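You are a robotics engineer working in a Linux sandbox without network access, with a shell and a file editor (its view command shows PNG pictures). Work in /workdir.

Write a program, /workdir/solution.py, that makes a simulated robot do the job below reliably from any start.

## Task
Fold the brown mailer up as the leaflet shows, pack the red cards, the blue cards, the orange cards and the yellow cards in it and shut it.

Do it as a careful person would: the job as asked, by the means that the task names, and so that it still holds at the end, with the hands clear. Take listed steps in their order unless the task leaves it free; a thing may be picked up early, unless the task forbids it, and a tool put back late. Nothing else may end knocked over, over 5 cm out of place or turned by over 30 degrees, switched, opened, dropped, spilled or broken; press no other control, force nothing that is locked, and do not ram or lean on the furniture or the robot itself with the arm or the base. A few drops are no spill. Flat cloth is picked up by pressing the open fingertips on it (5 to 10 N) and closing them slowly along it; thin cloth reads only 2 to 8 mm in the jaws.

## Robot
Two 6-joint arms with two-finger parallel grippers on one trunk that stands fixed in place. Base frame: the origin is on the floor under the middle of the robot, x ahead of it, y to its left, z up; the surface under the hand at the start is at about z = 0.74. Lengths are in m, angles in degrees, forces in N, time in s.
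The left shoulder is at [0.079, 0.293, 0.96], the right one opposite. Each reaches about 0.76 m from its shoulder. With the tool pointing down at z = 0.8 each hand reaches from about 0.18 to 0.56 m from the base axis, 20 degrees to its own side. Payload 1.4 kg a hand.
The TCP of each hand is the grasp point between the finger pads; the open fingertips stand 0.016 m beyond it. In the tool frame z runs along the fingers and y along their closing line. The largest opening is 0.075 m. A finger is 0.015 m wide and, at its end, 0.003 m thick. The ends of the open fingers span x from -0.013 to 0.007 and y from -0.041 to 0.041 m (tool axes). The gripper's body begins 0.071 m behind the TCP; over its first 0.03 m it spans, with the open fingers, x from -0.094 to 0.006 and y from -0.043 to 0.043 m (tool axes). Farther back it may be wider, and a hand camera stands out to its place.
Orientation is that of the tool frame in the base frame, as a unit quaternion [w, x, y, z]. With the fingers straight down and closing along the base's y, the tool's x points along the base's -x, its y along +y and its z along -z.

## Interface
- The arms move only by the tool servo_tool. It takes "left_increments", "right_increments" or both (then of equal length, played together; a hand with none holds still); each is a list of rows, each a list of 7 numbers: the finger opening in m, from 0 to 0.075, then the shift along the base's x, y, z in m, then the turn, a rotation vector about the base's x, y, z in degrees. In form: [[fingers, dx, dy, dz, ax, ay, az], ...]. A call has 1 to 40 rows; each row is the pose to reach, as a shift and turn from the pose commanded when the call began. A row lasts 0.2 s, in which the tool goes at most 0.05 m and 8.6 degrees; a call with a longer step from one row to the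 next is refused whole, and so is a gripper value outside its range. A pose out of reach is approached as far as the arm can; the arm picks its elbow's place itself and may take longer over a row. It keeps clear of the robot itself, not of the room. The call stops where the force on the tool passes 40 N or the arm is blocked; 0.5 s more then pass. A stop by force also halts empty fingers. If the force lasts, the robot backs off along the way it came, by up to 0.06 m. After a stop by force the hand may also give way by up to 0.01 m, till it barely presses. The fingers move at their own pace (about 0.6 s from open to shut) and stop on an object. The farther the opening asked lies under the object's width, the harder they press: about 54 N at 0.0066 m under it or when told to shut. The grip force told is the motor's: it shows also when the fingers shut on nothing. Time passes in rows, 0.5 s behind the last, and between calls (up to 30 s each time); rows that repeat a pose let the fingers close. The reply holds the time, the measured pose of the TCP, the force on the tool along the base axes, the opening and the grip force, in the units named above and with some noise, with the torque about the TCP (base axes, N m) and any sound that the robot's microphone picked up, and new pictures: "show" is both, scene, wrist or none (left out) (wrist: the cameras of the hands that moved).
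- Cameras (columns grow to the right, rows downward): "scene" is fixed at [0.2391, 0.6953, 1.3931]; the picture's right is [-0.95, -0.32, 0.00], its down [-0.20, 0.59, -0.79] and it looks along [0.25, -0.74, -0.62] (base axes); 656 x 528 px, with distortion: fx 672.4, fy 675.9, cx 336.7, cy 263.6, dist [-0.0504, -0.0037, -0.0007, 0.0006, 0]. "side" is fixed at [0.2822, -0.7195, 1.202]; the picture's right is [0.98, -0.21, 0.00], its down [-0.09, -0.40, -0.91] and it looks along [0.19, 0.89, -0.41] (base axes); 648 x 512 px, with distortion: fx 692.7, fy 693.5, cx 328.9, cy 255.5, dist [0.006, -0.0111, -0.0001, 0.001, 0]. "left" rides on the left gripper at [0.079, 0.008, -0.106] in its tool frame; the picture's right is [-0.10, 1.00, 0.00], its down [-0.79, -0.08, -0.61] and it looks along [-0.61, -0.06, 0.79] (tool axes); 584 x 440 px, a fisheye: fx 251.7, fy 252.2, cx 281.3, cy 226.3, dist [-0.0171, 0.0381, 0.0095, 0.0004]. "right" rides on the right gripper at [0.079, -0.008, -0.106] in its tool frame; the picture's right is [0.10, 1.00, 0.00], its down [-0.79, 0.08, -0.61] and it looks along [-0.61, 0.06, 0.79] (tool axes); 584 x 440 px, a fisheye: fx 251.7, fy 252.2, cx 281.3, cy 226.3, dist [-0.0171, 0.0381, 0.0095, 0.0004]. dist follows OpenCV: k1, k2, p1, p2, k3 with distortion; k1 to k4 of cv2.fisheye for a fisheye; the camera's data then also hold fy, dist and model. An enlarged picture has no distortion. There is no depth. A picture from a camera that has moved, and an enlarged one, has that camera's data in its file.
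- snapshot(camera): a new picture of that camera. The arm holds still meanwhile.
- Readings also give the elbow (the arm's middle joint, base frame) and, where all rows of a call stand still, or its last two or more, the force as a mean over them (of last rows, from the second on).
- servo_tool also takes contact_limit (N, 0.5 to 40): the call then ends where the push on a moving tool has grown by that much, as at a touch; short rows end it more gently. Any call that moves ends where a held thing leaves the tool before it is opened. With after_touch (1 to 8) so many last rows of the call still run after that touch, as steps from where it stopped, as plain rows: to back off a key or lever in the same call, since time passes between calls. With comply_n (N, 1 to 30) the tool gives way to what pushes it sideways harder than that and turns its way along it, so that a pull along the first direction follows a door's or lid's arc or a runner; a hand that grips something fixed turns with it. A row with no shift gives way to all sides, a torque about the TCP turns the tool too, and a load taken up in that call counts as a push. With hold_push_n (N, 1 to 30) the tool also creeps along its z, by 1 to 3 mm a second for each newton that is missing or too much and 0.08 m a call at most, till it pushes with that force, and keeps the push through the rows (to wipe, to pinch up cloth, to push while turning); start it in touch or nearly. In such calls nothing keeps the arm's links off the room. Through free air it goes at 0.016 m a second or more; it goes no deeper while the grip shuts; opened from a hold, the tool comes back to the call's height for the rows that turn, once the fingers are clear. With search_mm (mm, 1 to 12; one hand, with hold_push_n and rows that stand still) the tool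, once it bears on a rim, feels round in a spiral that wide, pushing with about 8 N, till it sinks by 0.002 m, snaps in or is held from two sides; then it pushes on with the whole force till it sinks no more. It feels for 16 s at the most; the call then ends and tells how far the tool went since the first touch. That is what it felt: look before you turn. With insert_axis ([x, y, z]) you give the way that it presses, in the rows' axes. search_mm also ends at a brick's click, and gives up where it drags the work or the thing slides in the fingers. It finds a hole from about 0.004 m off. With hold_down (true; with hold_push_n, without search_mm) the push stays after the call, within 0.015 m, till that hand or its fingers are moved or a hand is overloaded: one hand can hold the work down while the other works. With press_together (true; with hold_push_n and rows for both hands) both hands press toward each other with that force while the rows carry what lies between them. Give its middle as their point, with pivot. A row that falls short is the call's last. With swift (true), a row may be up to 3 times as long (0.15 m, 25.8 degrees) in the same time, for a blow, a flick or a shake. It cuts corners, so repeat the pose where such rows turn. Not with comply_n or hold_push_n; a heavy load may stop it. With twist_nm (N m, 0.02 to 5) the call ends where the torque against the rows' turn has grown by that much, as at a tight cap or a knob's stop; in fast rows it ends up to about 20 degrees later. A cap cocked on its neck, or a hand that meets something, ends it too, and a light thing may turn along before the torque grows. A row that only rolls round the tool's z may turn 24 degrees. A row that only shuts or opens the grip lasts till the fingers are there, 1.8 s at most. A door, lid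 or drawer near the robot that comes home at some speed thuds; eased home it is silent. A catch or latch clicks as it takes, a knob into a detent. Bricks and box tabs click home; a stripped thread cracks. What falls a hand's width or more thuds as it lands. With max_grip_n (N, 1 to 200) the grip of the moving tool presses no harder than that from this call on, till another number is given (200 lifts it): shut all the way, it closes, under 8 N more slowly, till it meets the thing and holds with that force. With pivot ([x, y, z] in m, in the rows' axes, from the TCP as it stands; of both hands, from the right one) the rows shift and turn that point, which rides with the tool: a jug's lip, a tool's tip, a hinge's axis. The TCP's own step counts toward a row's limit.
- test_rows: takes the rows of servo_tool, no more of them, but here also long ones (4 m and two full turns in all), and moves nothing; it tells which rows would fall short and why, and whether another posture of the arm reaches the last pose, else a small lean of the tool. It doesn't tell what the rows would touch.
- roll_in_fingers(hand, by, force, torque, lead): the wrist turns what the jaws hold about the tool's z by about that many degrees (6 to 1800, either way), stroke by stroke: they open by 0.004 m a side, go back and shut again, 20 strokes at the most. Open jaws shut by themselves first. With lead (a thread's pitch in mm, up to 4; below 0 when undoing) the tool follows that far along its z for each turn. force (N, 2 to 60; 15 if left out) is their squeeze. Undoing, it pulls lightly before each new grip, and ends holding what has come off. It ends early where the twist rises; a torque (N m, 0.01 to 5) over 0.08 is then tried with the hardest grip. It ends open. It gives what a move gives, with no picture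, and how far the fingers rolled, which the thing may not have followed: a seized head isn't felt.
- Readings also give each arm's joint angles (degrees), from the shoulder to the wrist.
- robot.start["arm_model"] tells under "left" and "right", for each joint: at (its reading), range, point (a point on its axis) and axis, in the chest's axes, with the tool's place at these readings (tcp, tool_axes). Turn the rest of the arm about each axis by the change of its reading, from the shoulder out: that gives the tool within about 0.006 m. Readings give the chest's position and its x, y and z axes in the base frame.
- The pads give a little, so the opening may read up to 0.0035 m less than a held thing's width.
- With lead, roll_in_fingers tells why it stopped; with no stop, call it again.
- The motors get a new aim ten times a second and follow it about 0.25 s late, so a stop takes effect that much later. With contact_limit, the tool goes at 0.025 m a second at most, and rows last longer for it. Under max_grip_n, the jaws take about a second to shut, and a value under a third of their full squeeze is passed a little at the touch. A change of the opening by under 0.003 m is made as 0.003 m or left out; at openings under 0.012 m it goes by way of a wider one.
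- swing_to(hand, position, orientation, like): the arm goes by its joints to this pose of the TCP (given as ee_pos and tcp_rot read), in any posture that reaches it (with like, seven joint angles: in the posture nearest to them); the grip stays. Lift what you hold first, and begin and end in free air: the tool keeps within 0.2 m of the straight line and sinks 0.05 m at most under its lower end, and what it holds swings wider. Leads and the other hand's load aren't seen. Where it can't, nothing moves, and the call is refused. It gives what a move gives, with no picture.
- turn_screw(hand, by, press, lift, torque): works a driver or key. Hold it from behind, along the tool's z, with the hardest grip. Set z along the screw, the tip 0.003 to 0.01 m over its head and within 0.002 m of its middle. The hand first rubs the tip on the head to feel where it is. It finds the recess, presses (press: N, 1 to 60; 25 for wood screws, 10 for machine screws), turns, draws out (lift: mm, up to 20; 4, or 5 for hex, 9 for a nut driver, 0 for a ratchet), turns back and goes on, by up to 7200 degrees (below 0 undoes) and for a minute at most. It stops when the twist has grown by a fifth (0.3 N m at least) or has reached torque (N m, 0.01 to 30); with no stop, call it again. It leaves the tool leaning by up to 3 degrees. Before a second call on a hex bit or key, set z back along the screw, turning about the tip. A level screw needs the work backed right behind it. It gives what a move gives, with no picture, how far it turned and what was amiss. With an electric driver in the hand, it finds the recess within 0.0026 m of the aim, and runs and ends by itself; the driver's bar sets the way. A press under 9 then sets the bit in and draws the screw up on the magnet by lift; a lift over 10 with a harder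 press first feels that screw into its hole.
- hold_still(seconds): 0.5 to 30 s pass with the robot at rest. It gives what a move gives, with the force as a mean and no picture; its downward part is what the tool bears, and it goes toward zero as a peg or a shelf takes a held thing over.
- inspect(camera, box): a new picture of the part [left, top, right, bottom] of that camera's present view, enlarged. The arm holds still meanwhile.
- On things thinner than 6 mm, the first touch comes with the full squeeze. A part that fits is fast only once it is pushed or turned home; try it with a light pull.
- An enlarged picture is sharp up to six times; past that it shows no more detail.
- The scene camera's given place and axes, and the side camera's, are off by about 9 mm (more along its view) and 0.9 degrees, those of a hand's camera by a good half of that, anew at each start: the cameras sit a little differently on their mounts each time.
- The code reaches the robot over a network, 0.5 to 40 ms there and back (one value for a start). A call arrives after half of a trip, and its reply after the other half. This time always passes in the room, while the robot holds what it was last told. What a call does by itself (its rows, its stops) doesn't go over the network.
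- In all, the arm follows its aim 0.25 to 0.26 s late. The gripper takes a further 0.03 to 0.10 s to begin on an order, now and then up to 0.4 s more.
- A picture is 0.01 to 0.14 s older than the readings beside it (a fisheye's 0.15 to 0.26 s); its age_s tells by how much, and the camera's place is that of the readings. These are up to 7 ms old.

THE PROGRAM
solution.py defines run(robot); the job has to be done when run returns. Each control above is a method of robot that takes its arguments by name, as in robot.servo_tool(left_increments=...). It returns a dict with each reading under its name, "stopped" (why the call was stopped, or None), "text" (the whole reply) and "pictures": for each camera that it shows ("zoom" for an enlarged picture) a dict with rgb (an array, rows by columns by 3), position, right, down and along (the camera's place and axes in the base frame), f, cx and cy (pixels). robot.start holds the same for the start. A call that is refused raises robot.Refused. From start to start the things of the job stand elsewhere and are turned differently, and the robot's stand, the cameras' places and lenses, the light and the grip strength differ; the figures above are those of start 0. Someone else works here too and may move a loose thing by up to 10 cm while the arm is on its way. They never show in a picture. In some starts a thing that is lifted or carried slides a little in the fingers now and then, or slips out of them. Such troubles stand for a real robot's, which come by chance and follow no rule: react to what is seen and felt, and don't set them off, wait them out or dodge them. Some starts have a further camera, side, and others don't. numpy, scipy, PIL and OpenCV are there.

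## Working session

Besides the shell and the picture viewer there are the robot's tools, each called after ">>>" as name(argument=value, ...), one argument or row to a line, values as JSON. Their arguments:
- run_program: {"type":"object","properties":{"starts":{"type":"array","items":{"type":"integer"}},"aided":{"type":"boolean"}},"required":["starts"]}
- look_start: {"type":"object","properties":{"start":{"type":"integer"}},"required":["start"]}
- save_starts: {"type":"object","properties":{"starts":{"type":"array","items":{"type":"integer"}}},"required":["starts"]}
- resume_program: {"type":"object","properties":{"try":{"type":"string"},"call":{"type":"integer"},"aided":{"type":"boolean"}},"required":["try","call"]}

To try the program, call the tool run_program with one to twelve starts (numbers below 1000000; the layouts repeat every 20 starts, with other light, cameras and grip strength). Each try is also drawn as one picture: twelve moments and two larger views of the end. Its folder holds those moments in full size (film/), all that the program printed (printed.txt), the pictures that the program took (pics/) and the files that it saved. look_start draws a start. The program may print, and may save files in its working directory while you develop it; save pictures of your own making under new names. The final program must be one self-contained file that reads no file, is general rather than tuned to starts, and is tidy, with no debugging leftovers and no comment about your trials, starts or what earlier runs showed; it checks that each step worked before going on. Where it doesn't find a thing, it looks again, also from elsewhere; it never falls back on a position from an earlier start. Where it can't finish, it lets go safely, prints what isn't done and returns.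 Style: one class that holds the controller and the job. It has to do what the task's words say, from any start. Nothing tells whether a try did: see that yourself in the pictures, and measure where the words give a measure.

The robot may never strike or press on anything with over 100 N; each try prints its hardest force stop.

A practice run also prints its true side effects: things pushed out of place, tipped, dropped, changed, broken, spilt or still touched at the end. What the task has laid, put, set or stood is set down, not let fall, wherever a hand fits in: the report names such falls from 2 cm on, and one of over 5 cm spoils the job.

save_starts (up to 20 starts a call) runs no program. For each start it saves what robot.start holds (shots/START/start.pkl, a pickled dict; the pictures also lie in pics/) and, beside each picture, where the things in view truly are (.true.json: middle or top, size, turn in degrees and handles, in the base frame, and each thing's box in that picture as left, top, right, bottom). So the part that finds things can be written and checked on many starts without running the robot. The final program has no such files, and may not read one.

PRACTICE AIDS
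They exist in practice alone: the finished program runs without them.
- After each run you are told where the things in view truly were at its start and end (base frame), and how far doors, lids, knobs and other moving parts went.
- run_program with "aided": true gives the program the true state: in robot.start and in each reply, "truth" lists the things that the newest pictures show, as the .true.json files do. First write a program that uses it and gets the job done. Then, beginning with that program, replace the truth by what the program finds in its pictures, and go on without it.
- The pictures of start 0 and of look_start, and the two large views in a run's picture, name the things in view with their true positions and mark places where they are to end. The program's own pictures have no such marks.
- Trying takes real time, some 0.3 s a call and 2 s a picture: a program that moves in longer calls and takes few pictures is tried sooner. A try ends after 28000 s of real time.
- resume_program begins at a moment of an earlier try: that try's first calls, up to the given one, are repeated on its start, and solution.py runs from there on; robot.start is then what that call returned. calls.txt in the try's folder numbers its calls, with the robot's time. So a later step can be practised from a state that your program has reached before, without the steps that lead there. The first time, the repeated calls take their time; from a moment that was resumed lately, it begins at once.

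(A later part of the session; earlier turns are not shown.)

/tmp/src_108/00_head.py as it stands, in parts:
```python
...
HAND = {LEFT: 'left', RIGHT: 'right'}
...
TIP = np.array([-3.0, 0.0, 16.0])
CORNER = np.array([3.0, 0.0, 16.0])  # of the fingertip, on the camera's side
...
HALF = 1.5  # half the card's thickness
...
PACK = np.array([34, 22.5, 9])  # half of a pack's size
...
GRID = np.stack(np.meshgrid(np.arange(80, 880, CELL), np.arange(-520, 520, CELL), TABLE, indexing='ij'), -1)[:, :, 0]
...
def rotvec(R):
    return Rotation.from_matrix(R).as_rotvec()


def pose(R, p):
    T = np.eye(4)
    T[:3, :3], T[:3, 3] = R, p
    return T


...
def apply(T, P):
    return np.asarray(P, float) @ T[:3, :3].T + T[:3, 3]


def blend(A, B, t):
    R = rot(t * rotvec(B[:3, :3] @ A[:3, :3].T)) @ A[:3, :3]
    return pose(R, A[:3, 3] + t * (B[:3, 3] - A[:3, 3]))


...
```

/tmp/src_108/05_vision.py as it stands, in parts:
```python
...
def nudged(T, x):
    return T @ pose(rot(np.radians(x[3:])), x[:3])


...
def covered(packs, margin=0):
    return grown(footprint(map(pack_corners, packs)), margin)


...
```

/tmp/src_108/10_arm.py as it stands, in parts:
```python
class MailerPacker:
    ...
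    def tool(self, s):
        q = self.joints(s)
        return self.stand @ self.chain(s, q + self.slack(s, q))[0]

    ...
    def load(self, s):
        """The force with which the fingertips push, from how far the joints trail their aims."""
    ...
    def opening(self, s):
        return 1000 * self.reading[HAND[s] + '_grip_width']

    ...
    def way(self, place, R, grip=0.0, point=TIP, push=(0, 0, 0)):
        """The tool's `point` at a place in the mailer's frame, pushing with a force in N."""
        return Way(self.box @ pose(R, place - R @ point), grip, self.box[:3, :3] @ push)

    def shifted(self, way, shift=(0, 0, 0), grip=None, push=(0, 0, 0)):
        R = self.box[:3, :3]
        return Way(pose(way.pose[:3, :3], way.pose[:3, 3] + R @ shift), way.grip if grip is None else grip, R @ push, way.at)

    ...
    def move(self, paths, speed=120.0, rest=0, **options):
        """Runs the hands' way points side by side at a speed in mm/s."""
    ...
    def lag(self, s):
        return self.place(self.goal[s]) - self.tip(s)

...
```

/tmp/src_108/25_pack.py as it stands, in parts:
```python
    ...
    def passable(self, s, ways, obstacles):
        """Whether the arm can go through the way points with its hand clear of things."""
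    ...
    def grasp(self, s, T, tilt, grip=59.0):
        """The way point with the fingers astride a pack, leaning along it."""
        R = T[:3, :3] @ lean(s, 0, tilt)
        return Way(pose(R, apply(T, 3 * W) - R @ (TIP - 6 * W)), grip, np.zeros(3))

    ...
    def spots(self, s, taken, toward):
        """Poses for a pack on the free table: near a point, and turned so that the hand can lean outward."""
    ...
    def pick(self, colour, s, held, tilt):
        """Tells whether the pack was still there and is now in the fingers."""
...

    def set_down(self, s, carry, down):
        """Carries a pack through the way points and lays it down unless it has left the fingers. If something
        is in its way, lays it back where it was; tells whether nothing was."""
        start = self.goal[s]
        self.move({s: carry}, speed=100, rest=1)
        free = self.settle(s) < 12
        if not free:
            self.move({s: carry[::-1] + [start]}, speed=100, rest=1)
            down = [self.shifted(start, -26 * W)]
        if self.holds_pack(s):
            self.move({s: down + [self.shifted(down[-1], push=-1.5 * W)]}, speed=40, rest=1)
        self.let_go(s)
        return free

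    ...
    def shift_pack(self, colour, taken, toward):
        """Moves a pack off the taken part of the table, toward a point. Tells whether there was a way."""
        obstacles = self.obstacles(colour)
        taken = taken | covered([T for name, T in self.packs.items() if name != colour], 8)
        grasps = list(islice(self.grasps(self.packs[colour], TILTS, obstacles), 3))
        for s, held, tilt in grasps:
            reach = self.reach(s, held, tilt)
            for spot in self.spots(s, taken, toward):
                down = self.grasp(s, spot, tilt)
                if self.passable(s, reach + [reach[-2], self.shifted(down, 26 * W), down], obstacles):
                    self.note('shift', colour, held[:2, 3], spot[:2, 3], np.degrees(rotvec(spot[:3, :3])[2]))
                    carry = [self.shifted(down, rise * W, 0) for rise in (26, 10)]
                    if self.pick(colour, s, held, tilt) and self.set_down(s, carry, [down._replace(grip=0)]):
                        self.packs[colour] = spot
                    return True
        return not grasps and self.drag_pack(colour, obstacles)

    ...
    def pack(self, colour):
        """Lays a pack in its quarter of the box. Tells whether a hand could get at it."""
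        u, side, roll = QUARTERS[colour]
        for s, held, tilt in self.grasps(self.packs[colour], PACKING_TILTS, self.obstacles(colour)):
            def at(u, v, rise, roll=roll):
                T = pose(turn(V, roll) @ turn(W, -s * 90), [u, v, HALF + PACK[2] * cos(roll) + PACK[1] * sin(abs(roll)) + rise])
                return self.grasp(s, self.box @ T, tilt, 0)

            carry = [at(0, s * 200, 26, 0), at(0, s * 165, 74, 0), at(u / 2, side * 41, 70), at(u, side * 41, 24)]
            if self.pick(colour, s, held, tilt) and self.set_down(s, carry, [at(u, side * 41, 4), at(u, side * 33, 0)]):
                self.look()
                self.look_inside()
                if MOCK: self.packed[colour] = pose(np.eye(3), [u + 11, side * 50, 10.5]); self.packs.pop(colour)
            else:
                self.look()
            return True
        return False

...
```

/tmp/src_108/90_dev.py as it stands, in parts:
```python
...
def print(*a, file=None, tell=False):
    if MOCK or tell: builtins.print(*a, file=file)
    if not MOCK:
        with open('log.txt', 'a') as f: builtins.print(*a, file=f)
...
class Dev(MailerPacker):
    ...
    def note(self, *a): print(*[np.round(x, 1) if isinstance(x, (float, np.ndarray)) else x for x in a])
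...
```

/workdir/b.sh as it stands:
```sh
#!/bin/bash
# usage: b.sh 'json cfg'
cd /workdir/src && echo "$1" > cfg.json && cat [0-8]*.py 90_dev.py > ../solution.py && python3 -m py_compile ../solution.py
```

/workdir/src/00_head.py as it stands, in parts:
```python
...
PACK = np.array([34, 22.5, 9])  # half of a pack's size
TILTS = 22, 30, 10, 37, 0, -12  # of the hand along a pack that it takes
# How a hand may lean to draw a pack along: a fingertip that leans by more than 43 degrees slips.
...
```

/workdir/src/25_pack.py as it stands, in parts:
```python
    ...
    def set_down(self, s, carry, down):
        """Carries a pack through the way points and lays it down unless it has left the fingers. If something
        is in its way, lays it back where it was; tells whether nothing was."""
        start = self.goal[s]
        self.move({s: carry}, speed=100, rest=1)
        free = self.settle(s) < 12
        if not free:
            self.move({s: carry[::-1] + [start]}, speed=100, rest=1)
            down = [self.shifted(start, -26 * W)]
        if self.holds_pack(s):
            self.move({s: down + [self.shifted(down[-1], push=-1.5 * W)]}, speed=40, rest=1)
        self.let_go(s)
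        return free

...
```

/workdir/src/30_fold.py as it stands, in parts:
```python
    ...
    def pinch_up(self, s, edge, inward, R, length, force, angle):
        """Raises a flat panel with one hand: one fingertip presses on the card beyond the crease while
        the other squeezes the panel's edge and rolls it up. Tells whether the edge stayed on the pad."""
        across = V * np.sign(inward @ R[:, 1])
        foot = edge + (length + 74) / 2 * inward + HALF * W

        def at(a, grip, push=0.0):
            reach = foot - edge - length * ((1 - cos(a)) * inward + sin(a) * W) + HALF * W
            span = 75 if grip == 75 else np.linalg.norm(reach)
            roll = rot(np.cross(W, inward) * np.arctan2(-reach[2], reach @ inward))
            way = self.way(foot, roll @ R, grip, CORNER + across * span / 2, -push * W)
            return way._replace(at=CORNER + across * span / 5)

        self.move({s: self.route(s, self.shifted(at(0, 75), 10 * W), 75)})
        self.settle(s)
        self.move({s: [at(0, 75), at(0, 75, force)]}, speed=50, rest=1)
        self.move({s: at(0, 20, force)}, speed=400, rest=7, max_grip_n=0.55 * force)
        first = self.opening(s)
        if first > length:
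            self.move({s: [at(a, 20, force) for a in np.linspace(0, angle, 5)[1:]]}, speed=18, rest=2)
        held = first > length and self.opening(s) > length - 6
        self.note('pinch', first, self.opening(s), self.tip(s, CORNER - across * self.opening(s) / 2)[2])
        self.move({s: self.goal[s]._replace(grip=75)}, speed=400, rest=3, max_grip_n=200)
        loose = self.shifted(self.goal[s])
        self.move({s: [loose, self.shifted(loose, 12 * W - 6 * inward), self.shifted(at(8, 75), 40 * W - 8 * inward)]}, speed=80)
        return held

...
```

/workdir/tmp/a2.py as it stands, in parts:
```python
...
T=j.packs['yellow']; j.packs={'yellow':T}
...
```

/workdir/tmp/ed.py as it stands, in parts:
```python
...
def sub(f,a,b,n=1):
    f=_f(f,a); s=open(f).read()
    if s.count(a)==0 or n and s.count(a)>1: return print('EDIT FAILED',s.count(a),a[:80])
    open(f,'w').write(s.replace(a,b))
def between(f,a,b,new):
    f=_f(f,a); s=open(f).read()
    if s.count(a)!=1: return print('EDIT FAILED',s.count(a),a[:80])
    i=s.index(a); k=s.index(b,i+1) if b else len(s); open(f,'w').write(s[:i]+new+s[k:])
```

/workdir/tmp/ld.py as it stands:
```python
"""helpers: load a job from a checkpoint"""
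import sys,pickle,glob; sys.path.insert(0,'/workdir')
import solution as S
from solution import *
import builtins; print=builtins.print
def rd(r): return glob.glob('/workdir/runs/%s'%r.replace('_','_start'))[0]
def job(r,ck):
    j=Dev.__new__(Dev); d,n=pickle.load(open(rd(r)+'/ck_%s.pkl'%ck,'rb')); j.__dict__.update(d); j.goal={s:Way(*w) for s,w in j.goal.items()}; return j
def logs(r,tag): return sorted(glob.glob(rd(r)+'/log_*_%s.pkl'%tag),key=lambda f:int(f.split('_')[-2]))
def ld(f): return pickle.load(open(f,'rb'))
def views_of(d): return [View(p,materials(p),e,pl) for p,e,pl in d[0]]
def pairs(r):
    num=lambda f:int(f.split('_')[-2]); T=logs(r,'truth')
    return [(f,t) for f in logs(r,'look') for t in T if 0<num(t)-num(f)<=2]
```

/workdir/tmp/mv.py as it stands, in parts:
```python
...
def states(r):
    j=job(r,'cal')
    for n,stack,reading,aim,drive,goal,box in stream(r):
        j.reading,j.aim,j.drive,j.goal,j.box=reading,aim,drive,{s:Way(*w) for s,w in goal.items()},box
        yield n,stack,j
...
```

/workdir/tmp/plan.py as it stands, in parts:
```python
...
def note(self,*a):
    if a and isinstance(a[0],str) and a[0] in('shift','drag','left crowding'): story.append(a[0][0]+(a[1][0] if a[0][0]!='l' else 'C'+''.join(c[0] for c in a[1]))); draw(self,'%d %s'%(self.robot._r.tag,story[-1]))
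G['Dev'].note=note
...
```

```bash
cd /workdir && cat tmp/mv.py; cat > tmp/a3.py <<'E'
import sys,glob,pickle,numpy as np
for d in sorted(glob.glob('runs/10[028]_start*')):
    try: f=open(d+'/moves.pkl','rb')
    except: continue
    L=[]
    try:
        while 1: L.append(pickle.load(f))
    except EOFError: pass
    out=[]
    prev=None
    for n,st,r,*_ in L:
        if 'pinch_up' in st:
            for h in('left','right'):
                if 8<r[h+'_finger_force']<20 and r[h+'_grip_width']>.058 and prev!=n-1:
                    out.append('%.0f/%.1f'%(1000*r[h+'_grip_width'],r[h+'_finger_force'])); prev=n
    print(d[5:],' '.join(out))
E
python3 tmp/a3.py; python3 tmp/mv.py 108_1032 308 316 right
```

```text
"""mv.py run from to : the hands' state at each servo call"""
import sys; sys.path.insert(0,'/workdir/tmp')
from ld import *
def stream(r):
    with open(rd(r)+'/moves.pkl','rb') as h:
        while True:
            try: yield pickle.load(h)
            except EOFError: return
def states(r):
    j=job(r,'cal')
    for n,stack,reading,aim,drive,goal,box in stream(r):
        j.reading,j.aim,j.drive,j.goal,j.box=reading,aim,drive,{s:Way(*w) for s,w in goal.items()},box
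        yield n,stack,j
if __name__=='__main__':
    r,a,b=sys.argv[1],int(sys.argv[2]),int(sys.argv[3]); hands=[int(x) for x in sys.argv[4:]] or HAND
    for n,stack,j in states(r):
        if a<=n<=b:
            for s in hands:
                T=j.tool(s); print(n,'/'.join(stack[-3:-1]),HAND[s][0],'tip',apply(T,TIP),'lag',j.box[:3,:3]@j.lag(s),'load',j.box[:3,:3]@j.load(s),'F',np.array(j.reading[HAND[s]+'_wrist_force']),'rot',np.degrees(rotvec(T[:3,:3]@j.goal[s].pose[:3,:3].T)),'q',np.degrees(j.joints(s)).round(),'op %.1f'%j.opening(s))
100_start49 61/9.3 66/8.7 64/9.8 66/9.8 64/13.3
100_start53 60/9.3 60/11.6 64/9.0 62/12.3 66/8.3
100_start56 59/9.3 61/14.3 63/10.9 64/12.2 64/9.6
100_start60 60/11.8 58/12.5 64/13.6 62/12.3 65/8.8 64/10.1
100_start67 60/12.1 63/15.0 60/12.2 64/16.4 65/8.3
100_start71 61/11.5 59/10.9 65/13.8 64/15.2 66/8.1
100_start72 61/10.3 65/14.0 62/15.4 65/9.3 66/11.9
100_start74 61/9.5 59/9.9 63/11.3 60/10.4 64/11.3
100_start77 60/10.9 66/12.9 63/14.0 66/9.9 64/9.8
100_start78 64/12.5 62/11.6 71/10.4 68/11.0 64/10.4
100_start79 60/9.5 58/9.5 61/8.7 60/12.4 65/8.8
100_start97 59/9.5 60/11.6 64/14.3 63/13.6 66/8.7 63/12.3
102_start101 60/12.7 65/12.4 63/11.2 64/9.1
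102_start103 59/11.9 60/14.0 65/8.9 60/15.6 66/10.6 66/10.5
102_start107 60/10.8 62/12.4 60/12.8 64/10.5 64/8.5
102_start112 62/11.7 66/14.7 62/14.6 64/11.9
102_start113 
102_start114 60/8.8 62/11.4 60/9.1 64/11.4
102_start115 65/9.4 61/11.6 65/10.6
102_start116 59/10.9 60/9.9 63/13.1 60/13.0 63/10.5 63/11.0
102_start117 65/12.9 62/12.0 65/12.9
102_start118 59/10.7 59/10.4 64/9.5 62/10.6 69/14.8 65/14.1 64/11.3
102_start119 62/10.1 65/11.4 61/12.6 65/10.0 64/8.4
102_start121 59/12.7 63/12.4 62/10.0 64/11.4
108_start1000 60/10.9 59/11.9 64/13.8 61/12.1 67/13.6 64/10.8
108_start1005 60/11.3 59/12.6 64/12.2 63/10.1 65/10.4
108_start1019 59/11.6 60/9.5 65/9.4 62/14.7 65/8.2 65/10.2
108_start1029 60/11.5 60/10.3 64/13.3 62/10.7 64/11.4
108_start1032 63/9.2 74/13.6 72/15.4 70/15.8 70/15.5 68/10.7
108_start1033 60/10.8 58/9.5 63/13.2 63/10.9 65/8.5 64/14.1
108_start1034 62/12.3 61/10.5
108_start1050 61/9.1 62/9.4 61/11.1 65/8.9 65/10.3 64/12.3 63/9.1
108_start1061 61/12.5 59/12.7 64/12.3 61/11.2 64/8.5 65/12.8
108_start1062 64/12.9 62/10.7 64/11.7
108_start1077 59/13.6 64/10.6 64/14.6 64/12.7 64/9.3
108_start113 64/11.2 61/13.1Traceback (most recent call last):
  File "/workdir/tmp/mv.py", line 15, in <module>
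    r,a,b=sys.argv[1],int(sys.argv[2]),int(sys.argv[3]); hands=[int(x) for x in sys.argv[4:]] or HAND
                                                                ~~~^^^
ValueError: invalid literal for int() with base 10: 'right'
```

```bash
cd /workdir && python3 tmp/mv.py 108_1032 308 314 -1; python3 tmp/mv.py 108_1032 362 368 -1; sed -n '308,314p' runs/108_start1032/calls.txt | cut -c1-200; grep -n 'pinch' runs/108_start1032/log.txt runs/100_start78/log.txt; ls runs/108_start1032/film; python3 - <<'E'
import sys; sys.path.insert(0,'/workdir/tmp')
from mv import *
for r in ('108_1050','108_1077','102_112'):
    k=0
    for n,stack,j in states(r):
        if 'pinch_up' in stack and 'lift_panel' not in stack[:0] and abs(j.goal[-1].push[2]+26)<.1 and k<2:
            k+=1; s=-1; T=j.tool(s); print(r,n,'tip',apply(T,TIP),'lag',j.box[:3,:3]@j.lag(s),'load',j.box[:3,:3]@j.load(s),'F',np.array(j.reading[HAND[s]+'_wrist_force']),'rot',np.degrees(rotvec(T[:3,:3]@j.goal[s].pose[:3,:3].T)),'op %.1f'%j.opening(s), j.edge)
print(job('108_1032','lid').edge)
E
```

```text
308 pinch_panel/pinch_up r tip [304.1  31.3 752.7] lag [-0.7  2.   0.6] load [ -2.2 -54.6  96.3] F [-0.2 -0.2  1.1] rot [ 0.1  0.3 -0.3] q [ 56.  36. 107.  15.  80. -37.] op 74.8
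309 pinch_up/settle r tip [304.5  32.7 753.4] lag [-1.1  0.6 -0.1] load [-0.1  0.2 -0.7] F [-0.8 -1.3 -0.6] rot [-0.3  0.1 -0.2] q [ 56.  36. 106.  15.  81. -37.] op 74.8
310 pinch_panel/pinch_up r tip [295.5  28.6 736.4] lag [7.9 4.7 6.9] load [-0.6 -2.8  9.1] F [-2.6  0.1 26.6] rot [-2.   0.8  1. ] q [ 57.  38. 107.  14.  81. -37.] op 74.8
311 pinch_panel/pinch_up r tip [296.4  28.2 736. ] lag [11.6  5.1  7.6] load [ -0.5   0.6 -25.1] F [-8.   0.2 25.9] rot [-2.2  0.9  1. ] q [ 57.  38. 107.  15.  81. -37.] op 74.5
312 pinch_panel/pinch_up r tip [334.7  33.2 744.1] lag [-18.8   0.2  17.6] load [ -8.1   5.2 -31.4] F [-0.5  0.  23.3] rot [-0.5 -5.6  1.8] q [ 45.  64.  59.  60.  59. -49.] op 19.4
313 pinch_panel/pinch_up r tip [314.6  31.9 758.1] lag [1.3 1.5 3.7] load [  1.6   1.6 -26.9] F [-2.4 -1.  27.1] rot [-1.6 -0.9  1.4] q [ 45.  64.  59.  65.  56. -48.] op 73.4
314 pinch_panel/pinch_up r tip [297.3  34.9 787.7] lag [-1.5 -1.6  0.2] load [ 15.   17.3 -58.7] F [ 2.8  3.2 -0.1] rot [-0.1 -0.1  0. ] q [ 54.  34.  99.  28.  75. -37.] op 75.1
362 pinch_panel/pinch_up r tip [299.7  35.5 753.5] lag [ 0.6 -1.3 -0.1] load [ -0.5 -54.9  95.6] F [-0.1  0.1  1.2] rot [-0.1  0.3  0.1] q [ 57.  36. 107.  15.  81. -36.] op 75.1
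363 pinch_up/settle r tip [301.7  33.1 753. ] lag [-1.4  1.2  0.3] load [-0.5  1.1 -1.5] F [ 0.1 -0.2 -0.9] rot [-0.4 -0.2 -0.1] q [ 57.  36. 107.  15.  81. -36.] op 75.1
364 pinch_up/settle r tip [299.4  35.  753.2] lag [ 1.  -0.7  0.1] load [ 0.9 -0.4 -0.6] F [ 1.2  1.2 -0.1] rot [0.3 0.2 0. ] q [ 57.  36. 107.  14.  80. -36.] op 75.1
365 pinch_panel/pinch_up r tip [289.3  30.1 737.2] lag [11.   4.1  6.2] load [-0.4 -3.4 10.1] F [-3.3  1.5 26.4] rot [-1.   1.   0.9] q [ 57.  37. 109.  13.  81. -36.] op 74.8
366 pinch_panel/pinch_up r tip [293.   29.5 736.8] lag [11.9  4.8  6.8] load [ -0.3   0.9 -25.6] F [-3.4  0.6 26.5] rot [-1.8  0.8  1.1] q [ 57.  38. 107.  14.  81. -37.] op 68.3
367 pinch_panel/pinch_up r tip [327.8  33.4 744.6] lag [-15.4   0.9  16.6] load [ -8.1   4.7 -31.4] F [-0.7  0.7 23.9] rot [-0.2 -5.3  1.3] q [ 45.  61.  65.  56.  59. -48.] op 20.1
368 pinch_panel/pinch_up r tip [307.1  32.4 758.3] lag [5.2 1.9 3. ] load [  1.9   1.6 -27. ] F [-1.8  0.5 27.3] rot [-0.7 -0.4  1. ] q [ 46.  60.  65.  61.  56. -47.] op 73.4
308 563.6 s servo_tool
309 564.5 s servo_tool
310 566.6 s servo_tool
311 568.8 s servo_tool
312 573.1 s servo_tool
313 574.9 s servo_tool
314 577.4 s servo_tool
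runs/108_start1032/log.txt:8:pinch 68.7 18.7 8.3
runs/108_start1032/log.txt:14:pinch 69.0 21.4 9.3
runs/108_start1032/log.txt:18:pinch 66.3 21.8 9.9
runs/108_start1032/log.txt:21:pinch 61.2 55.4 23.1
runs/108_start1032/log.txt:30:pinch 63.2 58.1 20.7
runs/108_start1032/log.txt:42:pinch 74.5 19.4 5.3
runs/108_start1032/log.txt:45:pinch 72.4 18.4 4.6
runs/108_start1032/log.txt:47:pinch 70.4 19.0 5.1
runs/108_start1032/log.txt:52:pinch 70.0 19.0 5.1
runs/108_start1032/log.txt:55:pinch 68.3 20.1 5.8
runs/100_start78/log.txt:26:pinch 57.1 44.2 18.4
runs/100_start78/log.txt:51:pinch 60.4 45.5 19.0
runs/100_start78/log.txt:72:pinch 64.0 54.1 27.6
runs/100_start78/log.txt:76:pinch 62.0 53.8 28.2
runs/100_start78/log.txt:86:pinch 71.3 21.5 11.2
runs/100_start78/log.txt:88:pinch 67.7 19.8 9.6
runs/100_start78/log.txt:91:pinch 64.4 57.1 31.0
runs/100_start78/log.txt:94:pinch 62.0 52.1 32.6
00_0s.png
01_25s.png
02_81s.png
03_105s.png
04_135s.png
05_182s.png
06_270s.png
07_382s.png
08_460s.png
09_540s.png
10_626s.png
11_673s.png
108_1050 259 tip [282.2  31.9 736.9] lag [ 6.6 12.4  6.5] load [-0.1 -0.8  8.2] F [ 1.7  0.1 28.1] rot [-1.9  1.4  0.4] op 75.0 132.0
108_1050 260 tip [286.   31.3 736.8] lag [ 7.3 13.   6.8] load [ -3.2  -0.5 -27.1] F [-0.9  0.8 26.9] rot [-2.6  1.   0.2] op 61.9 132.0
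108_1077 242 tip [298.3  36.3 735.3] lag [ 4.8 11.7  8. ] load [-1.1 -0.6 10.2] F [-1.5  0.1 27.3] rot [-2.7 -0.2  0.2] op 74.9 264.0
108_1077 243 tip [303.3  36.6 735.6] lag [ 4.3 11.3  7.9] load [ -3.6  -1.3 -25.7] F [-1.2  0.9 26.4] rot [-3.1 -0.6  0.3] op 64.4 264.0
102_112 258 tip [283.1  30.8 738.1] lag [8.4 4.7 5.3] load [-0.7 -3.4 10. ] F [-2.3  0.7 25.5] rot [-0.8  0.6  1.1] op 74.9 256.0
102_112 259 tip [287.7  30.3 737.9] lag [8.3 5.2 5.6] load [ -0.6   1.3 -26. ] F [-3.5  0.9 25.3] rot [-1.5  0.1  1.5] op 66.1 256.0
252.0
```

```bash
cd /workdir && cat > tmp/e1.py <<'E'
import sys; sys.path.insert(0,'tmp'); from ed import *
sub('F',"""        across = V * np.sign(inward @ R[:, 1])
        foot = edge + (length + 74) / 2 * inward + HALF * W

        def at(a, grip, push=0.0):
""","""        across, stride = V * np.sign(inward @ R[:, 1]), (length + 74) / 2
        foot = edge + stride * inward + HALF * W

        def at(a, grip, push=0.0, on_foot=0.7):
""")
sub('F',"return way._replace(at=CORNER + across * span / 5)","return way._replace(at=CORNER + across * span * (on_foot - 0.5))")
sub('F',"""        self.move({s: at(0, 20, force)}, speed=400, rest=7, max_grip_n=0.55 * force)
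        first = self.opening(s)
""","""        for on_foot in (0.7, 0.78, 0.86, 0.94, 1.02):  # eases the outer finger till it slides to the edge
            self.move({s: at(0, 20, force, on_foot)}, speed=400, rest=7, max_grip_n=0.55 * force)
            first = self.opening(s)
            self.note('ease', on_foot * 100, first) if on_foot > 0.7 or first > stride else 0
            if first < stride + 1:
                break
""")
E
python3 tmp/e1.py; cat full.sh; grep checkpoint runs/108_start1032/log.txt; ./full.sh 0 walls 108_1032:arr
```

```text
#!/bin/bash
# full.sh truth [first step index] [last] [resume json]
python3 - "$@" <<'P'
import sys,json,subprocess
S=["j.find_blank()","j.survey(j.calibrate())","j.look()","@cal","j.arrange()","@arr","j.crease((\"wing\", LEFT), 83, partial(j.crease_wing, LEFT), 155)","@wing","j.crease_lid()","@lid","j.crease_walls()","@walls","j.crease_ears()","@ears","j.build_sides([RIGHT])","@side1","j.build_sides([LEFT])","@side2","j.pack_all()","@packed","j.close_box()","@end"]
a=sys.argv[1:]; cfg={}
if a[0]=='mock': S=["print(j.robot._r.tag);j.survey(0)"]+S[2:]
else: cfg['truth']=int(a[0]); cfg.update(json.loads(__import__('os').environ.get('X','{}')))
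if len(a)>1 and a[1]!='-': S=S[:S.index('@'+a[1])+1]
if len(a)>2: cfg['resume']=[[x.split(':')[0].replace('_','_start'),x.split(':')[1]] for x in a[2:]]
subprocess.run(['./b.sh',json.dumps({**cfg,'steps':S})])
P
== checkpoint cal call 58
== checkpoint arr call 77
== checkpoint wing call 160
== checkpoint lid call 262
```

```bash
cd /workdir && grep -n 'def footprint' -A12 src/05_vision.py && cat > tmp/e2.py <<'E'
import sys; sys.path.insert(0,'tmp'); from ed import *
sub('H',"TILTS = 22, 30, 10, 37, 0, -12 ","TILTS = 22, 30, 10, 37, 0, -12, 26, 16 ")
sub('P',"""    def set_down(self, s, carry, down):
""","""    def carrying_height(self, start, end):
        \"\"\"A pack is carried low, so that it would not fall far, unless something stands on its track.\"\"\"
        track = covered([blend(start, end, t) for t in np.linspace(0, 1, 20)]) > covered([start], 8)
        self.note('high') if (self.ground[track] > 20).any() else 0
        return 74 if (self.ground[track] > 20).any() else 26

    def set_down(self, s, carry, down):
""")
between('P',"        for s, held, tilt in grasps:\n            reach = self.reach","        return not grasps and","""        for rise, (s, held, tilt) in product((26, 74), grasps):
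            reach = self.reach(s, held, tilt)
            for spot in self.spots(s, taken, toward):
                down = self.grasp(s, spot, tilt)
                ways = [self.shifted(reach[-1], rise * W), self.shifted(down, rise * W), self.shifted(down, 10 * W), down]
                if self.carrying_height(held, spot) <= rise and self.passable(s, reach + ways, obstacles):
                    self.note('shift', colour, held[:2, 3], spot[:2, 3], np.degrees(rotvec(spot[:3, :3])[2]), rise)
                    *carry, down = (way._replace(grip=0) for way in ways)
                    if self.pick(colour, s, held, tilt) and self.set_down(s, carry, [down]):
                        self.packs[colour] = spot
                    return True
""")
sub('P',"""            carry = [at(0, s * 200, 26, 0), at(0, s * 165, 74, 0), at(u / 2, side * 41, 70), at(u, side * 41, 24)]
""","""            rise = self.carrying_height(held, nudged(self.box, [0, s * 200, PACK[2], 0, 0, -s * 90]))
            self.note('High', colour) if rise > 30 else 0
            carry = [self.shifted(self.grasp(s, held, tilt, 0), rise * W), at(0, s * 200, rise, 0), at(0, s * 165, 74, 0),
                     at(u / 2, side * 41, 70), at(u, side * 41, 24)]
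""")
sub('P',"        self.note('high') if (self.ground[track] > 20).any() else 0\n","")
sub('F',"""            else:
                self.packs.pop(colour)
""","""            else:
                self.packs.pop(colour)
                self.ground[GRID[..., 0] > 200] *= 0.88  # the heights are guessed on the safe side
""")
E
python3 tmp/e2.py; cat tmp/ed.py; grep -n 'def shift_pack' -A18 src/25_pack.py
sed -i "s/a\[0\] in('shift','drag','left crowding'): story.append(a\[0\]\[0\]+/a[0] in('shift','drag','left crowding','High'): story.append(('S' if a[0]=='shift' and a[-1]>30 else a[0][0])+/" tmp/plan.py; cat tmp/p1.txt tmp/p2.txt > tmp/p_old.txt; head -30 tmp/p_old.txt; nproc
```

```text
175:def footprint(outlines):
176-    """A mask on the map's grid of what the hulls of these sets of points cover."""
177-    mask = np.zeros(GRID.shape[:2], np.uint8)
178-    for outline in outlines:
179-        cells = (np.asarray(outline)[:, 1::-1] - GRID[0, 0, 1::-1]) / CELL
180-        cv2.fillConvexPoly(mask, cv2.convexHull(np.int32(np.round(16 * cells))), 1, shift=4)
181-    return mask
182-
183-
184-def panel_corners(box, angles):
185-    return [apply(T, np.c_[p.outline, np.zeros(len(p.outline))]) for T, p in zip(frames(box, angles), PANELS.values())]
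186-
187-
import glob
def _f(f,a):
    f='/workdir/src/%s.py'%{'F':'30_fold','A':'10_arm','P':'25_pack','L':'20_look','D':'90_dev','V':'05_vision','H':'00_head','C':'08_class'}.get(f,f)
    return ([g for g in [f]+sorted(glob.glob('/workdir/src/*.py')) if a in open(g).read()]+[f])[0]
def sub(f,a,b,n=1):
    f=_f(f,a); s=open(f).read()
    if s.count(a)==0 or n and s.count(a)>1: return print('EDIT FAILED',s.count(a),a[:80])
    open(f,'w').write(s.replace(a,b))
def between(f,a,b,new):
    f=_f(f,a); s=open(f).read()
    if s.count(a)!=1: return print('EDIT FAILED',s.count(a),a[:80])
    i=s.index(a); k=s.index(b,i+1) if b else len(s); open(f,'w').write(s[:i]+new+s[k:])
126:    def shift_pack(self, colour, taken, toward):
127-        """Moves a pack off the taken part of the table, toward a point. Tells whether there was a way."""
128-        obstacles = self.obstacles(colour)
129-        taken = taken | covered([T for name, T in self.packs.items() if name != colour], 8)
130-        grasps = list(islice(self.grasps(self.packs[colour], TILTS, obstacles), 3))
131-        for rise, (s, held, tilt) in product((26, 74), grasps):
132-            reach = self.reach(s, held, tilt)
133-            for spot in self.spots(s, taken, toward):
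134-                down = self.grasp(s, spot, tilt)
135-                ways = [self.shifted(reach[-1], rise * W), self.shifted(down, rise * W), self.shifted(down, 10 * W), down]
136-                if self.carrying_height(held, spot) <= rise and self.passable(s, reach + ways, obstacles):
137-                    self.note('shift', colour, held[:2, 3], spot[:2, 3], np.degrees(rotvec(spot[:3, :3])[2]), rise)
138-                    *carry, down = (way._replace(grip=0) for way in ways)
139-                    if self.pick(colour, s, held, tilt) and self.set_down(s, carry, [down]):
140-                        self.packs[colour] = spot
141-                    return True
142-        return not grasps and self.drag_pack(colour, obstacles)
143-
144-    def touch(self, s, T, tilt, beyond, rise=0.0):
solution.py:1053: RuntimeWarning: divide by zero encountered in scalar divide
  self.note('inside', *[(c, T[:2, 3].round().tolist(), round(np.degrees(np.arctan(-T[0, 0] / T[1, 0])))) for c, T in self.packed.items()])
0 1 *o so dy sy sb sr / /
0 2 dy so sy sb sr / / *y dy
0 3 *o dy sy sb sr / /
0 4 dy so sy sb sr / / *b
0 5 *o so dy sy sb sr / /
0 6 dy so sy sb sr / / *b
1 1 *o sb sr / /
1 2 sb sr / / *o
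1 3 *b sr db sb / /
1 4 sb sr / / *o
1 5 *y sb sr / /
1 6 sb sr / / *o
2 1 *b sb / / dr
2 2 sb / / *o so
2 3 *y sb / / dr dy
2 4 sb / / *y dr dy
2 5 *y sb / / dr dy
2 6 sb / / *r
3 1 *y sr sb / / dy
3 2 sr sb / / *y
3 3 *b sb sr / /
3 4 sr sb / / *r
3 5 *r sr sb / /
3 6 sr sb / / *b
4 1 *b sy sr / / db sy db do
4 2 sy sr / / *b do
4 3 *r sy sr / / do
4 4 sy sr / / *b do
2
```

```bash
cd /workdir && cat > tmp/e3.py <<'E'
import sys; sys.path.insert(0,'tmp'); from ed import *
sub('P',"""            carry = [self.shifted(self.grasp(s, held, tilt, 0), rise * W), at(0, s * 200, rise, 0), at(0, s * 165, 74, 0),
                     at(u / 2, side * 41, 70), at(u, side * 41, 24)]
""","""            carry = [at(0, s * 200, rise, 0), at(0, s * 165, 74, 0), at(u / 2, side * 41, 70), at(u, side * 41, 24)]
""")
sub('P',"*carry, down = (way._replace(grip=0) for way in ways)","_, *carry, down = (way._replace(grip=0) for way in ways)")
sub('P',"""        start = self.goal[s]
        self.move({s: carry}, speed=100, rest=1)
""","""        start = self.goal[s]
        carry = [self.shifted(start, max(0, (carry[0].pose - start.pose)[2, 3]) * W)] + carry
        self.move({s: carry}, speed=100, rest=1)
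""")
E
python3 tmp/e3.py; ./full.sh mock; (timeout 560 python3 tmp/plan.py 0,1,2,3,4,5,6,7,8,9 0 5 > tmp/p1.txt 2>&1 &  timeout 560 python3 tmp/plan.py 10,11,12,13,14,15,16,17,18,19 0 5 > tmp/p2.txt 2>&1; wait); cat tmp/p1.txt tmp/p2.txt | grep -vxFf tmp/p_old.txt | grep -v '^[0-9]* 0 [^SH]*$'; wc -l tmp/p?.txt
```

```text
solution.py:1071: RuntimeWarning: divide by zero encountered in scalar divide
4 0 sy sr / / do Hy
4 2 sy sr / / *b do Hy
4 3 *r sy sr / / do Hy
4 4 sy sr / / *b do Hy
7 1 *y so sr sy IK:park1153:j4 / / sb
solution.py:1071: RuntimeWarning: divide by zero encountered in scalar divide
10 4 sy so sr sb / / *b db Hb
15 2 sb sr / / *y so Hy
  52 tmp/p1.txt
  52 tmp/p2.txt
 104 total
```

```bash
cd /workdir && python3 tmp/plan.py 4:0,10:4,15:2 -p 2>&1 | tail -3; grep '^7 1' tmp/p_old.txt
```

```text
4 0 sy sr / / do Hy
10 4 sy so sr sb / / *b db Hb
15 2 sb sr / / *y so Hy
7 1 *y so sr sy / / sb
```

View /workdir/tmp/m1.png

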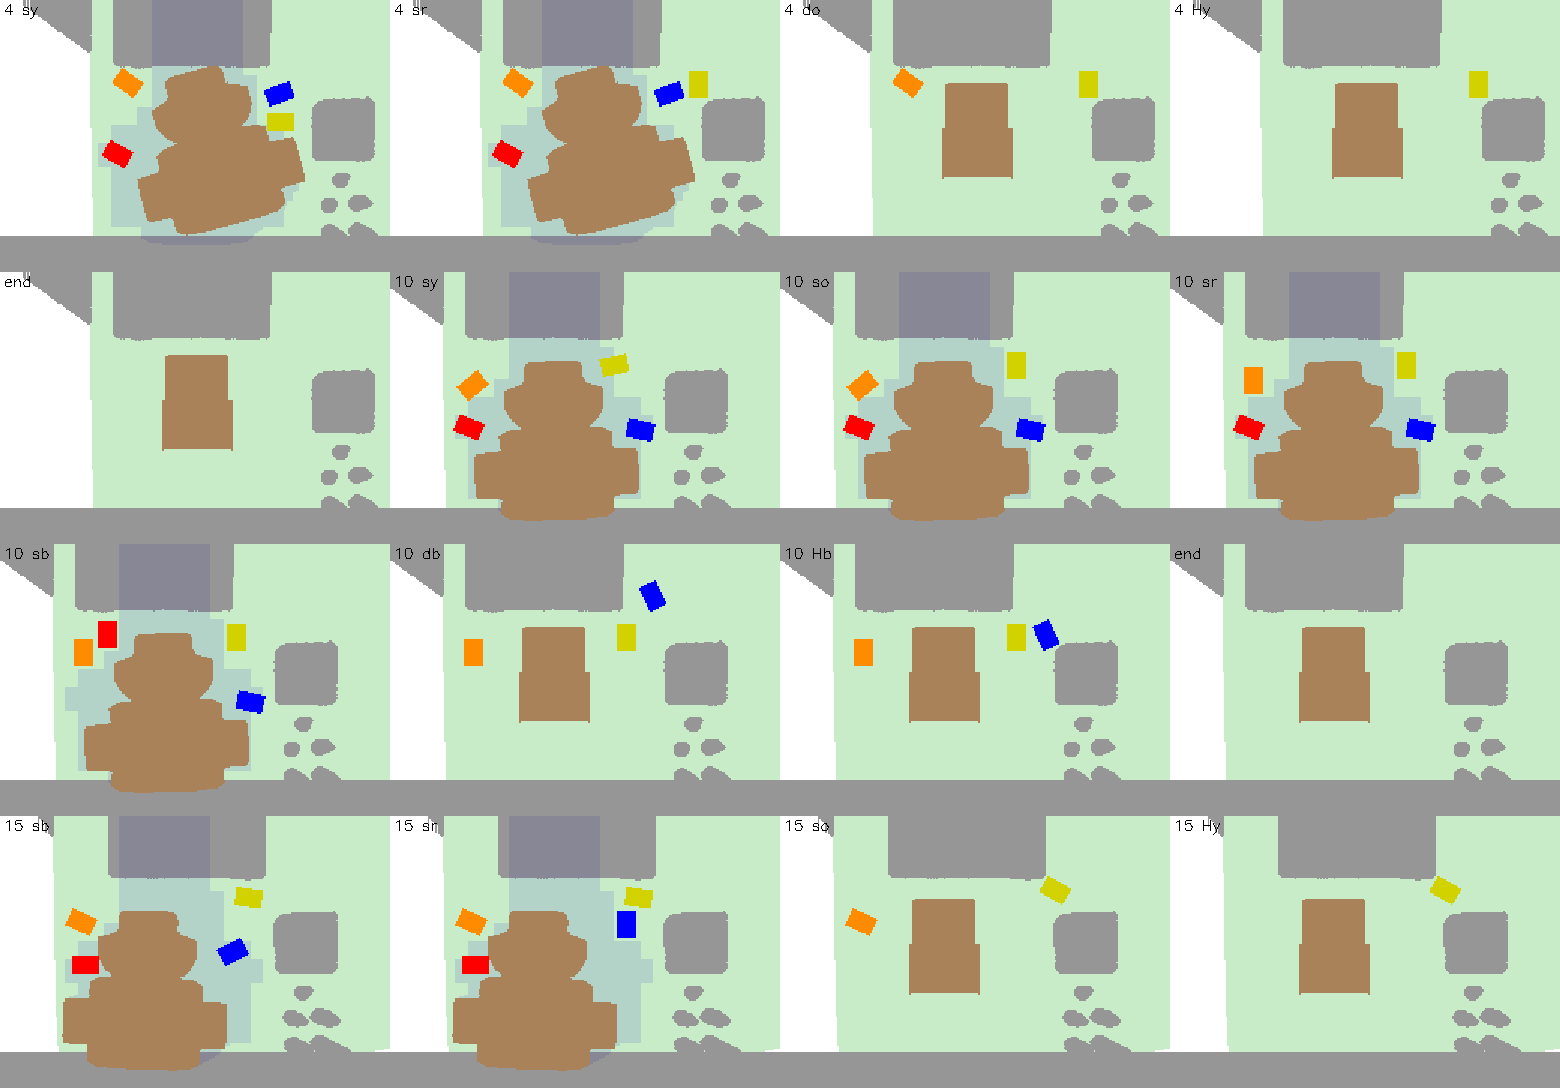

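```bash
cd /workdir && cat > tmp/e4.py <<'E'
import sys; sys.path.insert(0,'tmp'); from ed import *
sub('P',"np.linspace(0, 1, 20)]) > covered([start], 8)","np.linspace(0, 1, 20)], -12) > covered([start])")
E
python3 tmp/e4.py; ./full.sh mock;  python3 tmp/plan.py 4:0,10:4,15:2 2>&1 | tail -3; grep checkpoint runs/108_start1029/log.txt | tail -1; ./full.sh 0 packed 108_1029:side2
```

```text
4 0 sy sr / / do
10 4 sy so sr sb / / *b db
15 2 sb sr / / *y so
== checkpoint side2 call 587
```

>>> resume_program(
  try="108_start1029",
  call=587,
)

```text
start 1029: the program ran to its end; ended at 1418 s after 179 calls; force stops 0; side effects: none; picture: runs/109_start1029/film.png
truly, at the start (base frame, m): brown mailer middle [0.263, -0.031, 0.741], turned -76.0 degrees; red cards middle [0.623, 0.177, 0.749], turned -34.0 degrees; brown mailer inside top [0.267, -0.03, 0.743], turned -76.0 degrees; blue cards middle [0.399, -0.23, 0.749], turned 0.0 degrees; orange cards middle [0.44, 0.196, 0.749], turned -88.0 degrees; yellow cards middle [0.471, -0.219, 0.749], turned -176.0 degrees; brown mailer right outer wall middle [0.293, -0.15, 0.741], turned to 0.0 degrees (shut 90.0, open 0.0); brown mailer right wall top middle [0.301, -0.181, 0.741], turned to 0.0 degrees (shut 90.0, open 0.0); brown mailer right inner wall middle [0.309, -0.212, 0.741], turned to 0.0 degrees (shut 90.0, open 0.0); brown mailer right front ear middle [0.203, -0.168, 0.741], turned to -0.0 degrees (shut 90.0, open 0.0); brown mailer right back ear middle [0.381, -0.124, 0.741], turned to 0.0 degrees (shut 90.0, open 0.0); brown mailer front wall middle [0.174, -0.054, 0.741], turned to 0.0 degrees (shut 90.0, open 0.0); brown mailer back wall middle [0.354, -0.008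, 0.741], turned to -0.0 degrees (shut 90.0, open 0.0); brown mailer right lid wing middle [0.469, -0.086, 0.741], turned to 0.0 degrees (shut 90.0, open 0.0); pink ticket roll middle [0.256, -0.358, 0.755], turned -40.0 degrees; pink ticket roll middle [0.184, -0.36, 0.755], turned -90.0 degrees
truly, at the end (base frame, m): brown mailer middle [0.389, -0.009, 0.741], turned -85.0 degrees; red cards middle [0.421, 0.028, 0.752], turned -175.0 degrees; brown mailer inside top [0.393, -0.009, 0.743], turned -85.0 degrees; blue cards middle [0.425, -0.042, 0.752], turned 5.0 degrees; orange cards middle [0.359, 0.022, 0.752], turned -174.0 degrees; yellow cards middle [0.368, -0.047, 0.752], turned -175.0 degrees; brown mailer left wall top middle [0.381, 0.081, 0.799], turned to 93.6 degrees (shut 90.0, open 0.0); brown mailer right wall top middle [0.398, -0.099, 0.799], turned to 93.5 degrees (shut 90.0, open 0.0); brown mailer left outer wall middle [0.381, 0.084, 0.771], turned to 89.5 degrees (shut 90.0, open 0.0); brown mailer right front ear middle [0.362, -0.102, 0.77], turned to 89.6 degrees (shut 90.0, open 0.0); brown mailer left inner wall middle [0.382, 0.077, 0.771], turned to 85.6 degrees (shut 90.0, open 0.0); brown mailer right outer wall middle [0.398, -0.102, 0.771], turned to 89.5 degrees (shut 90.0, open 0.0); brown mailer left back ear middle [0.417, 0.084, 0.77], turned to 89.6 degrees (shut 90.0, open 0.0); brown mailer right inner wall middle [0.397, -0.095, 0.771], turned to 85.8 degrees (shut 90.0, open 0.0); brown mailer left lid wing middle [0.502, 0.084, 0.839], turned to 89.8 degrees (shut 90.0, open 0.0); brown mailer right back ear middle [0.433, -0.096, 0.77], turned to 89.6 degrees (shut 90.0, open 0.0)
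truly, parts that move: brown mailer right outer wall turns from 90 (shut) to 0 (open) degrees: 0 at the start, -0.1 to 90 on the way, 89.5 at the end; brown mailer right wall top turns from 90 (shut) to 0 (open) degrees: 0 at the start, 0 to 97.6 on the way, 93.5 at the end; brown mailer right inner wall turns from 90 (shut) to 0 (open) degrees: 0 at the start, 0 to 110.2 on the way, 85.8 at the end; brown mailer right front ear turns from 90 (shut) to 0 (open) degrees: -0 at the start, -21.8 to 157.6 on the way, 89.6 at the end; brown mailer right back ear turns from 90 (shut) to 0 (open) degrees: 0 at the start, -6.4 to 150.3 on the way, 89.6 at the end; brown mailer front wall turns from 90 (shut) to 0 (open) degrees: 0 at the start, 0 to 144 on the way, 89.2 at the end; brown mailer back wall turns from 90 (shut) to 0 (open) degrees: -0 at the start, -0 to 137.8 on the way, 89.1 at the end; brown mailer right lid wing turns from 90 (shut) to 0 (open) degrees: 0 at the start, 0 to 161.8 on the way, 96.5 at the end
END call 766 t 1418
```

```bash
cd /workdir && tail -22 runs/109_start1029/log.txt | cut -c1-150; ./full.sh 0 walls 108_1032:arr
```

```text
pick yellow -1 26 [2.3 1. ]
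settle 2.3 4.5
settle 4.5 5.4
settle 5.4 7.7
settle 7.7 2.1
settle 7.8 2.6
grasp 74 [-1.7  0.6 -1.9]
opening 44.6
settle 2.4 2.9
settle 2.9 0.8
opening 44.6
#745 look 0.62 [398.  -0.] 6.6  {}
pick yellow -1 22 [2. 1.]
grasp 74 [ 0.4 -1.   1.4]
opening 44.6
settle 3.0 1.6
opening 44.6
WARN moved yellow [ 470. -191.] [376. -40.] #762
#762 look 0.61 [397.3  -0.8] 6.6  {}
inside ('red', [38.0, 36.0], 1) ('blue', [37.0, -35.0], 0) ('orange', [-25.0, 35.0], 1) ('yellow', [-22.0, -35.0], 0)
== checkpoint packed call 766
END call 766 t 1418
```

>>> resume_program(
  try="108_start1032",
  call=77,
)

```text
start 1032: the program ran to its end; ended at 606 s after 231 calls; force stops 0; side effects: none; picture: runs/110_start1032/film.png
truly, at the start (base frame, m): brown mailer middle [0.414, 0.023, 0.741], turned -80.0 degrees; red cards middle [0.701, 0.286, 0.749], turned -153.0 degrees; brown mailer inside top [0.418, 0.024, 0.743], turned -80.0 degrees; blue cards middle [0.578, -0.15, 0.749], turned -139.0 degrees; orange cards middle [0.571, 0.296, 0.749], turned 47.0 degrees; yellow cards middle [0.674, -0.137, 0.749], turned 44.0 degrees; brown mailer right front ear middle [0.343, -0.109, 0.741], turned to -0.0 degrees (shut 90.0, open 0.0); pink ticket roll middle [0.334, -0.26, 0.755], turned -90.0 degrees; brown mailer right outer wall middle [0.434, -0.097, 0.741], turned to 0.0 degrees (shut 90.0, open 0.0); brown mailer right wall top middle [0.44, -0.129, 0.741], turned to 0.0 degrees (shut 90.0, open 0.0); brown mailer right inner wall middle [0.445, -0.161, 0.741], turned to 0.0 degrees (shut 90.0, open 0.0); pink ticket roll middle [0.406, -0.258, 0.755], turned -40.0 degrees; brown mailer front wall middle [0.323, 0.008, 0.741], turned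 to 0.0 degrees (shut 90.0, open 0.0); brown mailer left inner wall middle [0.383, 0.207, 0.741], turned to 0.0 degrees (shut 90.0, open 0.0); brown mailer left wall top middle [0.388, 0.176, 0.741], turned to 0.0 degrees (shut 90.0, open 0.0); brown mailer left front ear middle [0.304, 0.125, 0.741], turned to -0.0 degrees (shut 90.0, open 0.0)
truly, at the end (base frame, m): brown mailer middle [0.389, 0.087, 0.742], turned -86.0 degrees; red cards middle [0.701, 0.286, 0.749], turned -153.0 degrees; brown mailer inside top [0.393, 0.087, 0.743], turned -86.0 degrees; blue cards middle [0.578, -0.15, 0.749], turned -139.0 degrees; orange cards middle [0.571, 0.296, 0.749], turned 47.0 degrees; yellow cards middle [0.674, -0.137, 0.749], turned 44.0 degrees; brown mailer right front ear middle [0.326, -0.035, 0.769], turned to -9.0 degrees (shut 90.0, open 0.0); brown mailer left front ear middle [0.311, 0.2, 0.769], turned to -9.0 degrees (shut 90.0, open 0.0); brown mailer left inner wall middle [0.377, 0.272, 0.749], turned to 14.5 degrees (shut 90.0, open 0.0); brown mailer right inner wall middle [0.4, -0.099, 0.749], turned to 13.7 degrees (shut 90.0, open 0.0); brown mailer right wall top middle [0.398, -0.068, 0.742], turned to 0.7 degrees (shut 90.0, open 0.0); brown mailer left wall top middle [0.379, 0.241, 0.742], turned to -0.3 degrees (shut 90.0, open 0.0); brown mailer right outer wall middle [0.396, -0.035, 0.742], turned to -0.0 degrees (shut 90.0, open 0.0); brown mailer left outer wall middle [0.381, 0.209, 0.742], turned to 0.0 degrees (shut 90.0, open 0.0); brown mailer right back ear middle [0.47, -0.027, 0.767], turned to -1.0 degrees (shut 90.0, open 0.0); brown mailer left back ear middle [0.455, 0.21, 0.767], turned to -1.0 degrees (shut 90.0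, open 0.0)
truly, parts that move: brown mailer right front ear turns from 90 (shut) to 0 (open) degrees: -0 at the start, -21.3 to 0.1 on the way, -9 at the end; brown mailer right outer wall turns from 90 (shut) to 0 (open) degrees: 0 at the start, -0.1 to 0.4 on the way, -0 at the end; brown mailer right wall top turns from 90 (shut) to 0 (open) degrees: 0 at the start, 0 to 5.8 on the way, 0.7 at the end; brown mailer right inner wall turns from 90 (shut) to 0 (open) degrees: 0 at the start, -0.1 to 37.9 on the way, 13.7 at the end; brown mailer front wall turns from 90 (shut) to 0 (open) degrees: 0 at the start, 0 to 143.8 on the way, 85.7 at the end; brown mailer left inner wall turns from 90 (shut) to 0 (open) degrees: 0 at the start, -0.2 to 40.3 on the way, 14.5 at the end; brown mailer left wall top turns from 90 (shut) to 0 (open) degrees: 0 at the start, -0.5 to 1.2 on the way, -0.3 at the end; brown mailer left front ear turns from 90 (shut) to 0 (open) degrees: -0 at the start, -21.3 to -0 on the way, -9 at the end
END call 308 t 606
```

```bash
cd /workdir && grep -v settle runs/110_start1032/log.txt | cut -c1-150
```

```text
ease 70.0 61.5
pinch 61.5 55.1 25.4
#93 look 0.84 [285.1  66.7] 0.8 wL 12 {wL}
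  B wL 19/0.3(-3,2) 20/1.5(-3,3) 21/2.8(-2,2) 25/3.9(-2,2) 34/4.8(-1,2) 57/4.8(0,1) 93/2.9(0,2) 105/3.8(-0,3) 120/4.3(-2,4) 134/4.4(-2,3) 143/4.2(-3,2
#121 look 0.82 [285.1  66.7] 0.7 wL 101 {wL}
== checkpoint wing call 121
  B flap 23/0.5(-0,-2) 29/1.3(-2,-2) 33/2.9(-4,-2) 36/4.9(-5,-2) 40/7.0(-6,-1) 47/8.8(-7,-1) 59/9.5(-7,-0) 78/9.2(-11,-0) 104/8.4(-17,-2) 120/8.9(-16,
#151 look 0.80 [286.3  67. ] 0.7 flap 70 {flap}
pinch 59.8 53.4 19.3
#165 look 0.81 [287.3  65.6] 0.5 wR 11 {wR}
  B wR 16/1.6(-1,-4) 20/3.5(-0,-4) 26/5.5(0,-4) 92/4.3(8,8) 107/3.7(4,-4) 117/5.3(1,-5) 132/4.8(-1,-4) 140/5.1(-1,-3) 147/4.5(-2,-2) 154/4.4(-2,-1)
#190 look 0.82 [288.4  64.2] 0.6 wR 92 {wR}
== checkpoint lid call 190
#203 look 0.83 [346.9  68.7] 0.5  {}
wing grip 2.0
#221 look 0.74 [382.7  68.5] -0.2 back 73 lid -72 beL -3 beR -4 {back lid beL beR}
pinch 63.2 59.5 26.9
#235 look 0.74 [383.6  69. ] 0.0 front 14 {front}
pinch 59.2 52.7 25.1
#248 look 0.75 [384.1  68.9] 0.3 front 23 {front}
  B front 36/0.4(5,5) 45/1.0(1,5) 46/1.8(-1,3) 50/2.6(-1,2) 53/3.7(-1,1) 57/4.9(-1,1) 82/4.3(-3,2) 88/5.9(1,2) 105/4.5(-2,2) 115/5.3(-1,3) 126/5.9(-1,
#280 look 0.69 [385.  68.] 0.3 front 87 feR -5 feL -9 {front feR feL}
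ease 70.0 70.0
ease 78.0 64.3
pinch 64.3 52.4 33.9
#294 look 0.69 [385.7  69.4] 0.3 iL 13 {iL}
pinch 64.6 56.4 33.3
#308 look 0.70 [386.6  69.6] 0.3 iR 14 {iR}
== checkpoint walls call 308
END call 308 t 606
```

```bash
cd /workdir && ./full.sh 0 walls 108_1032:lid
```

```text
(no output)
```

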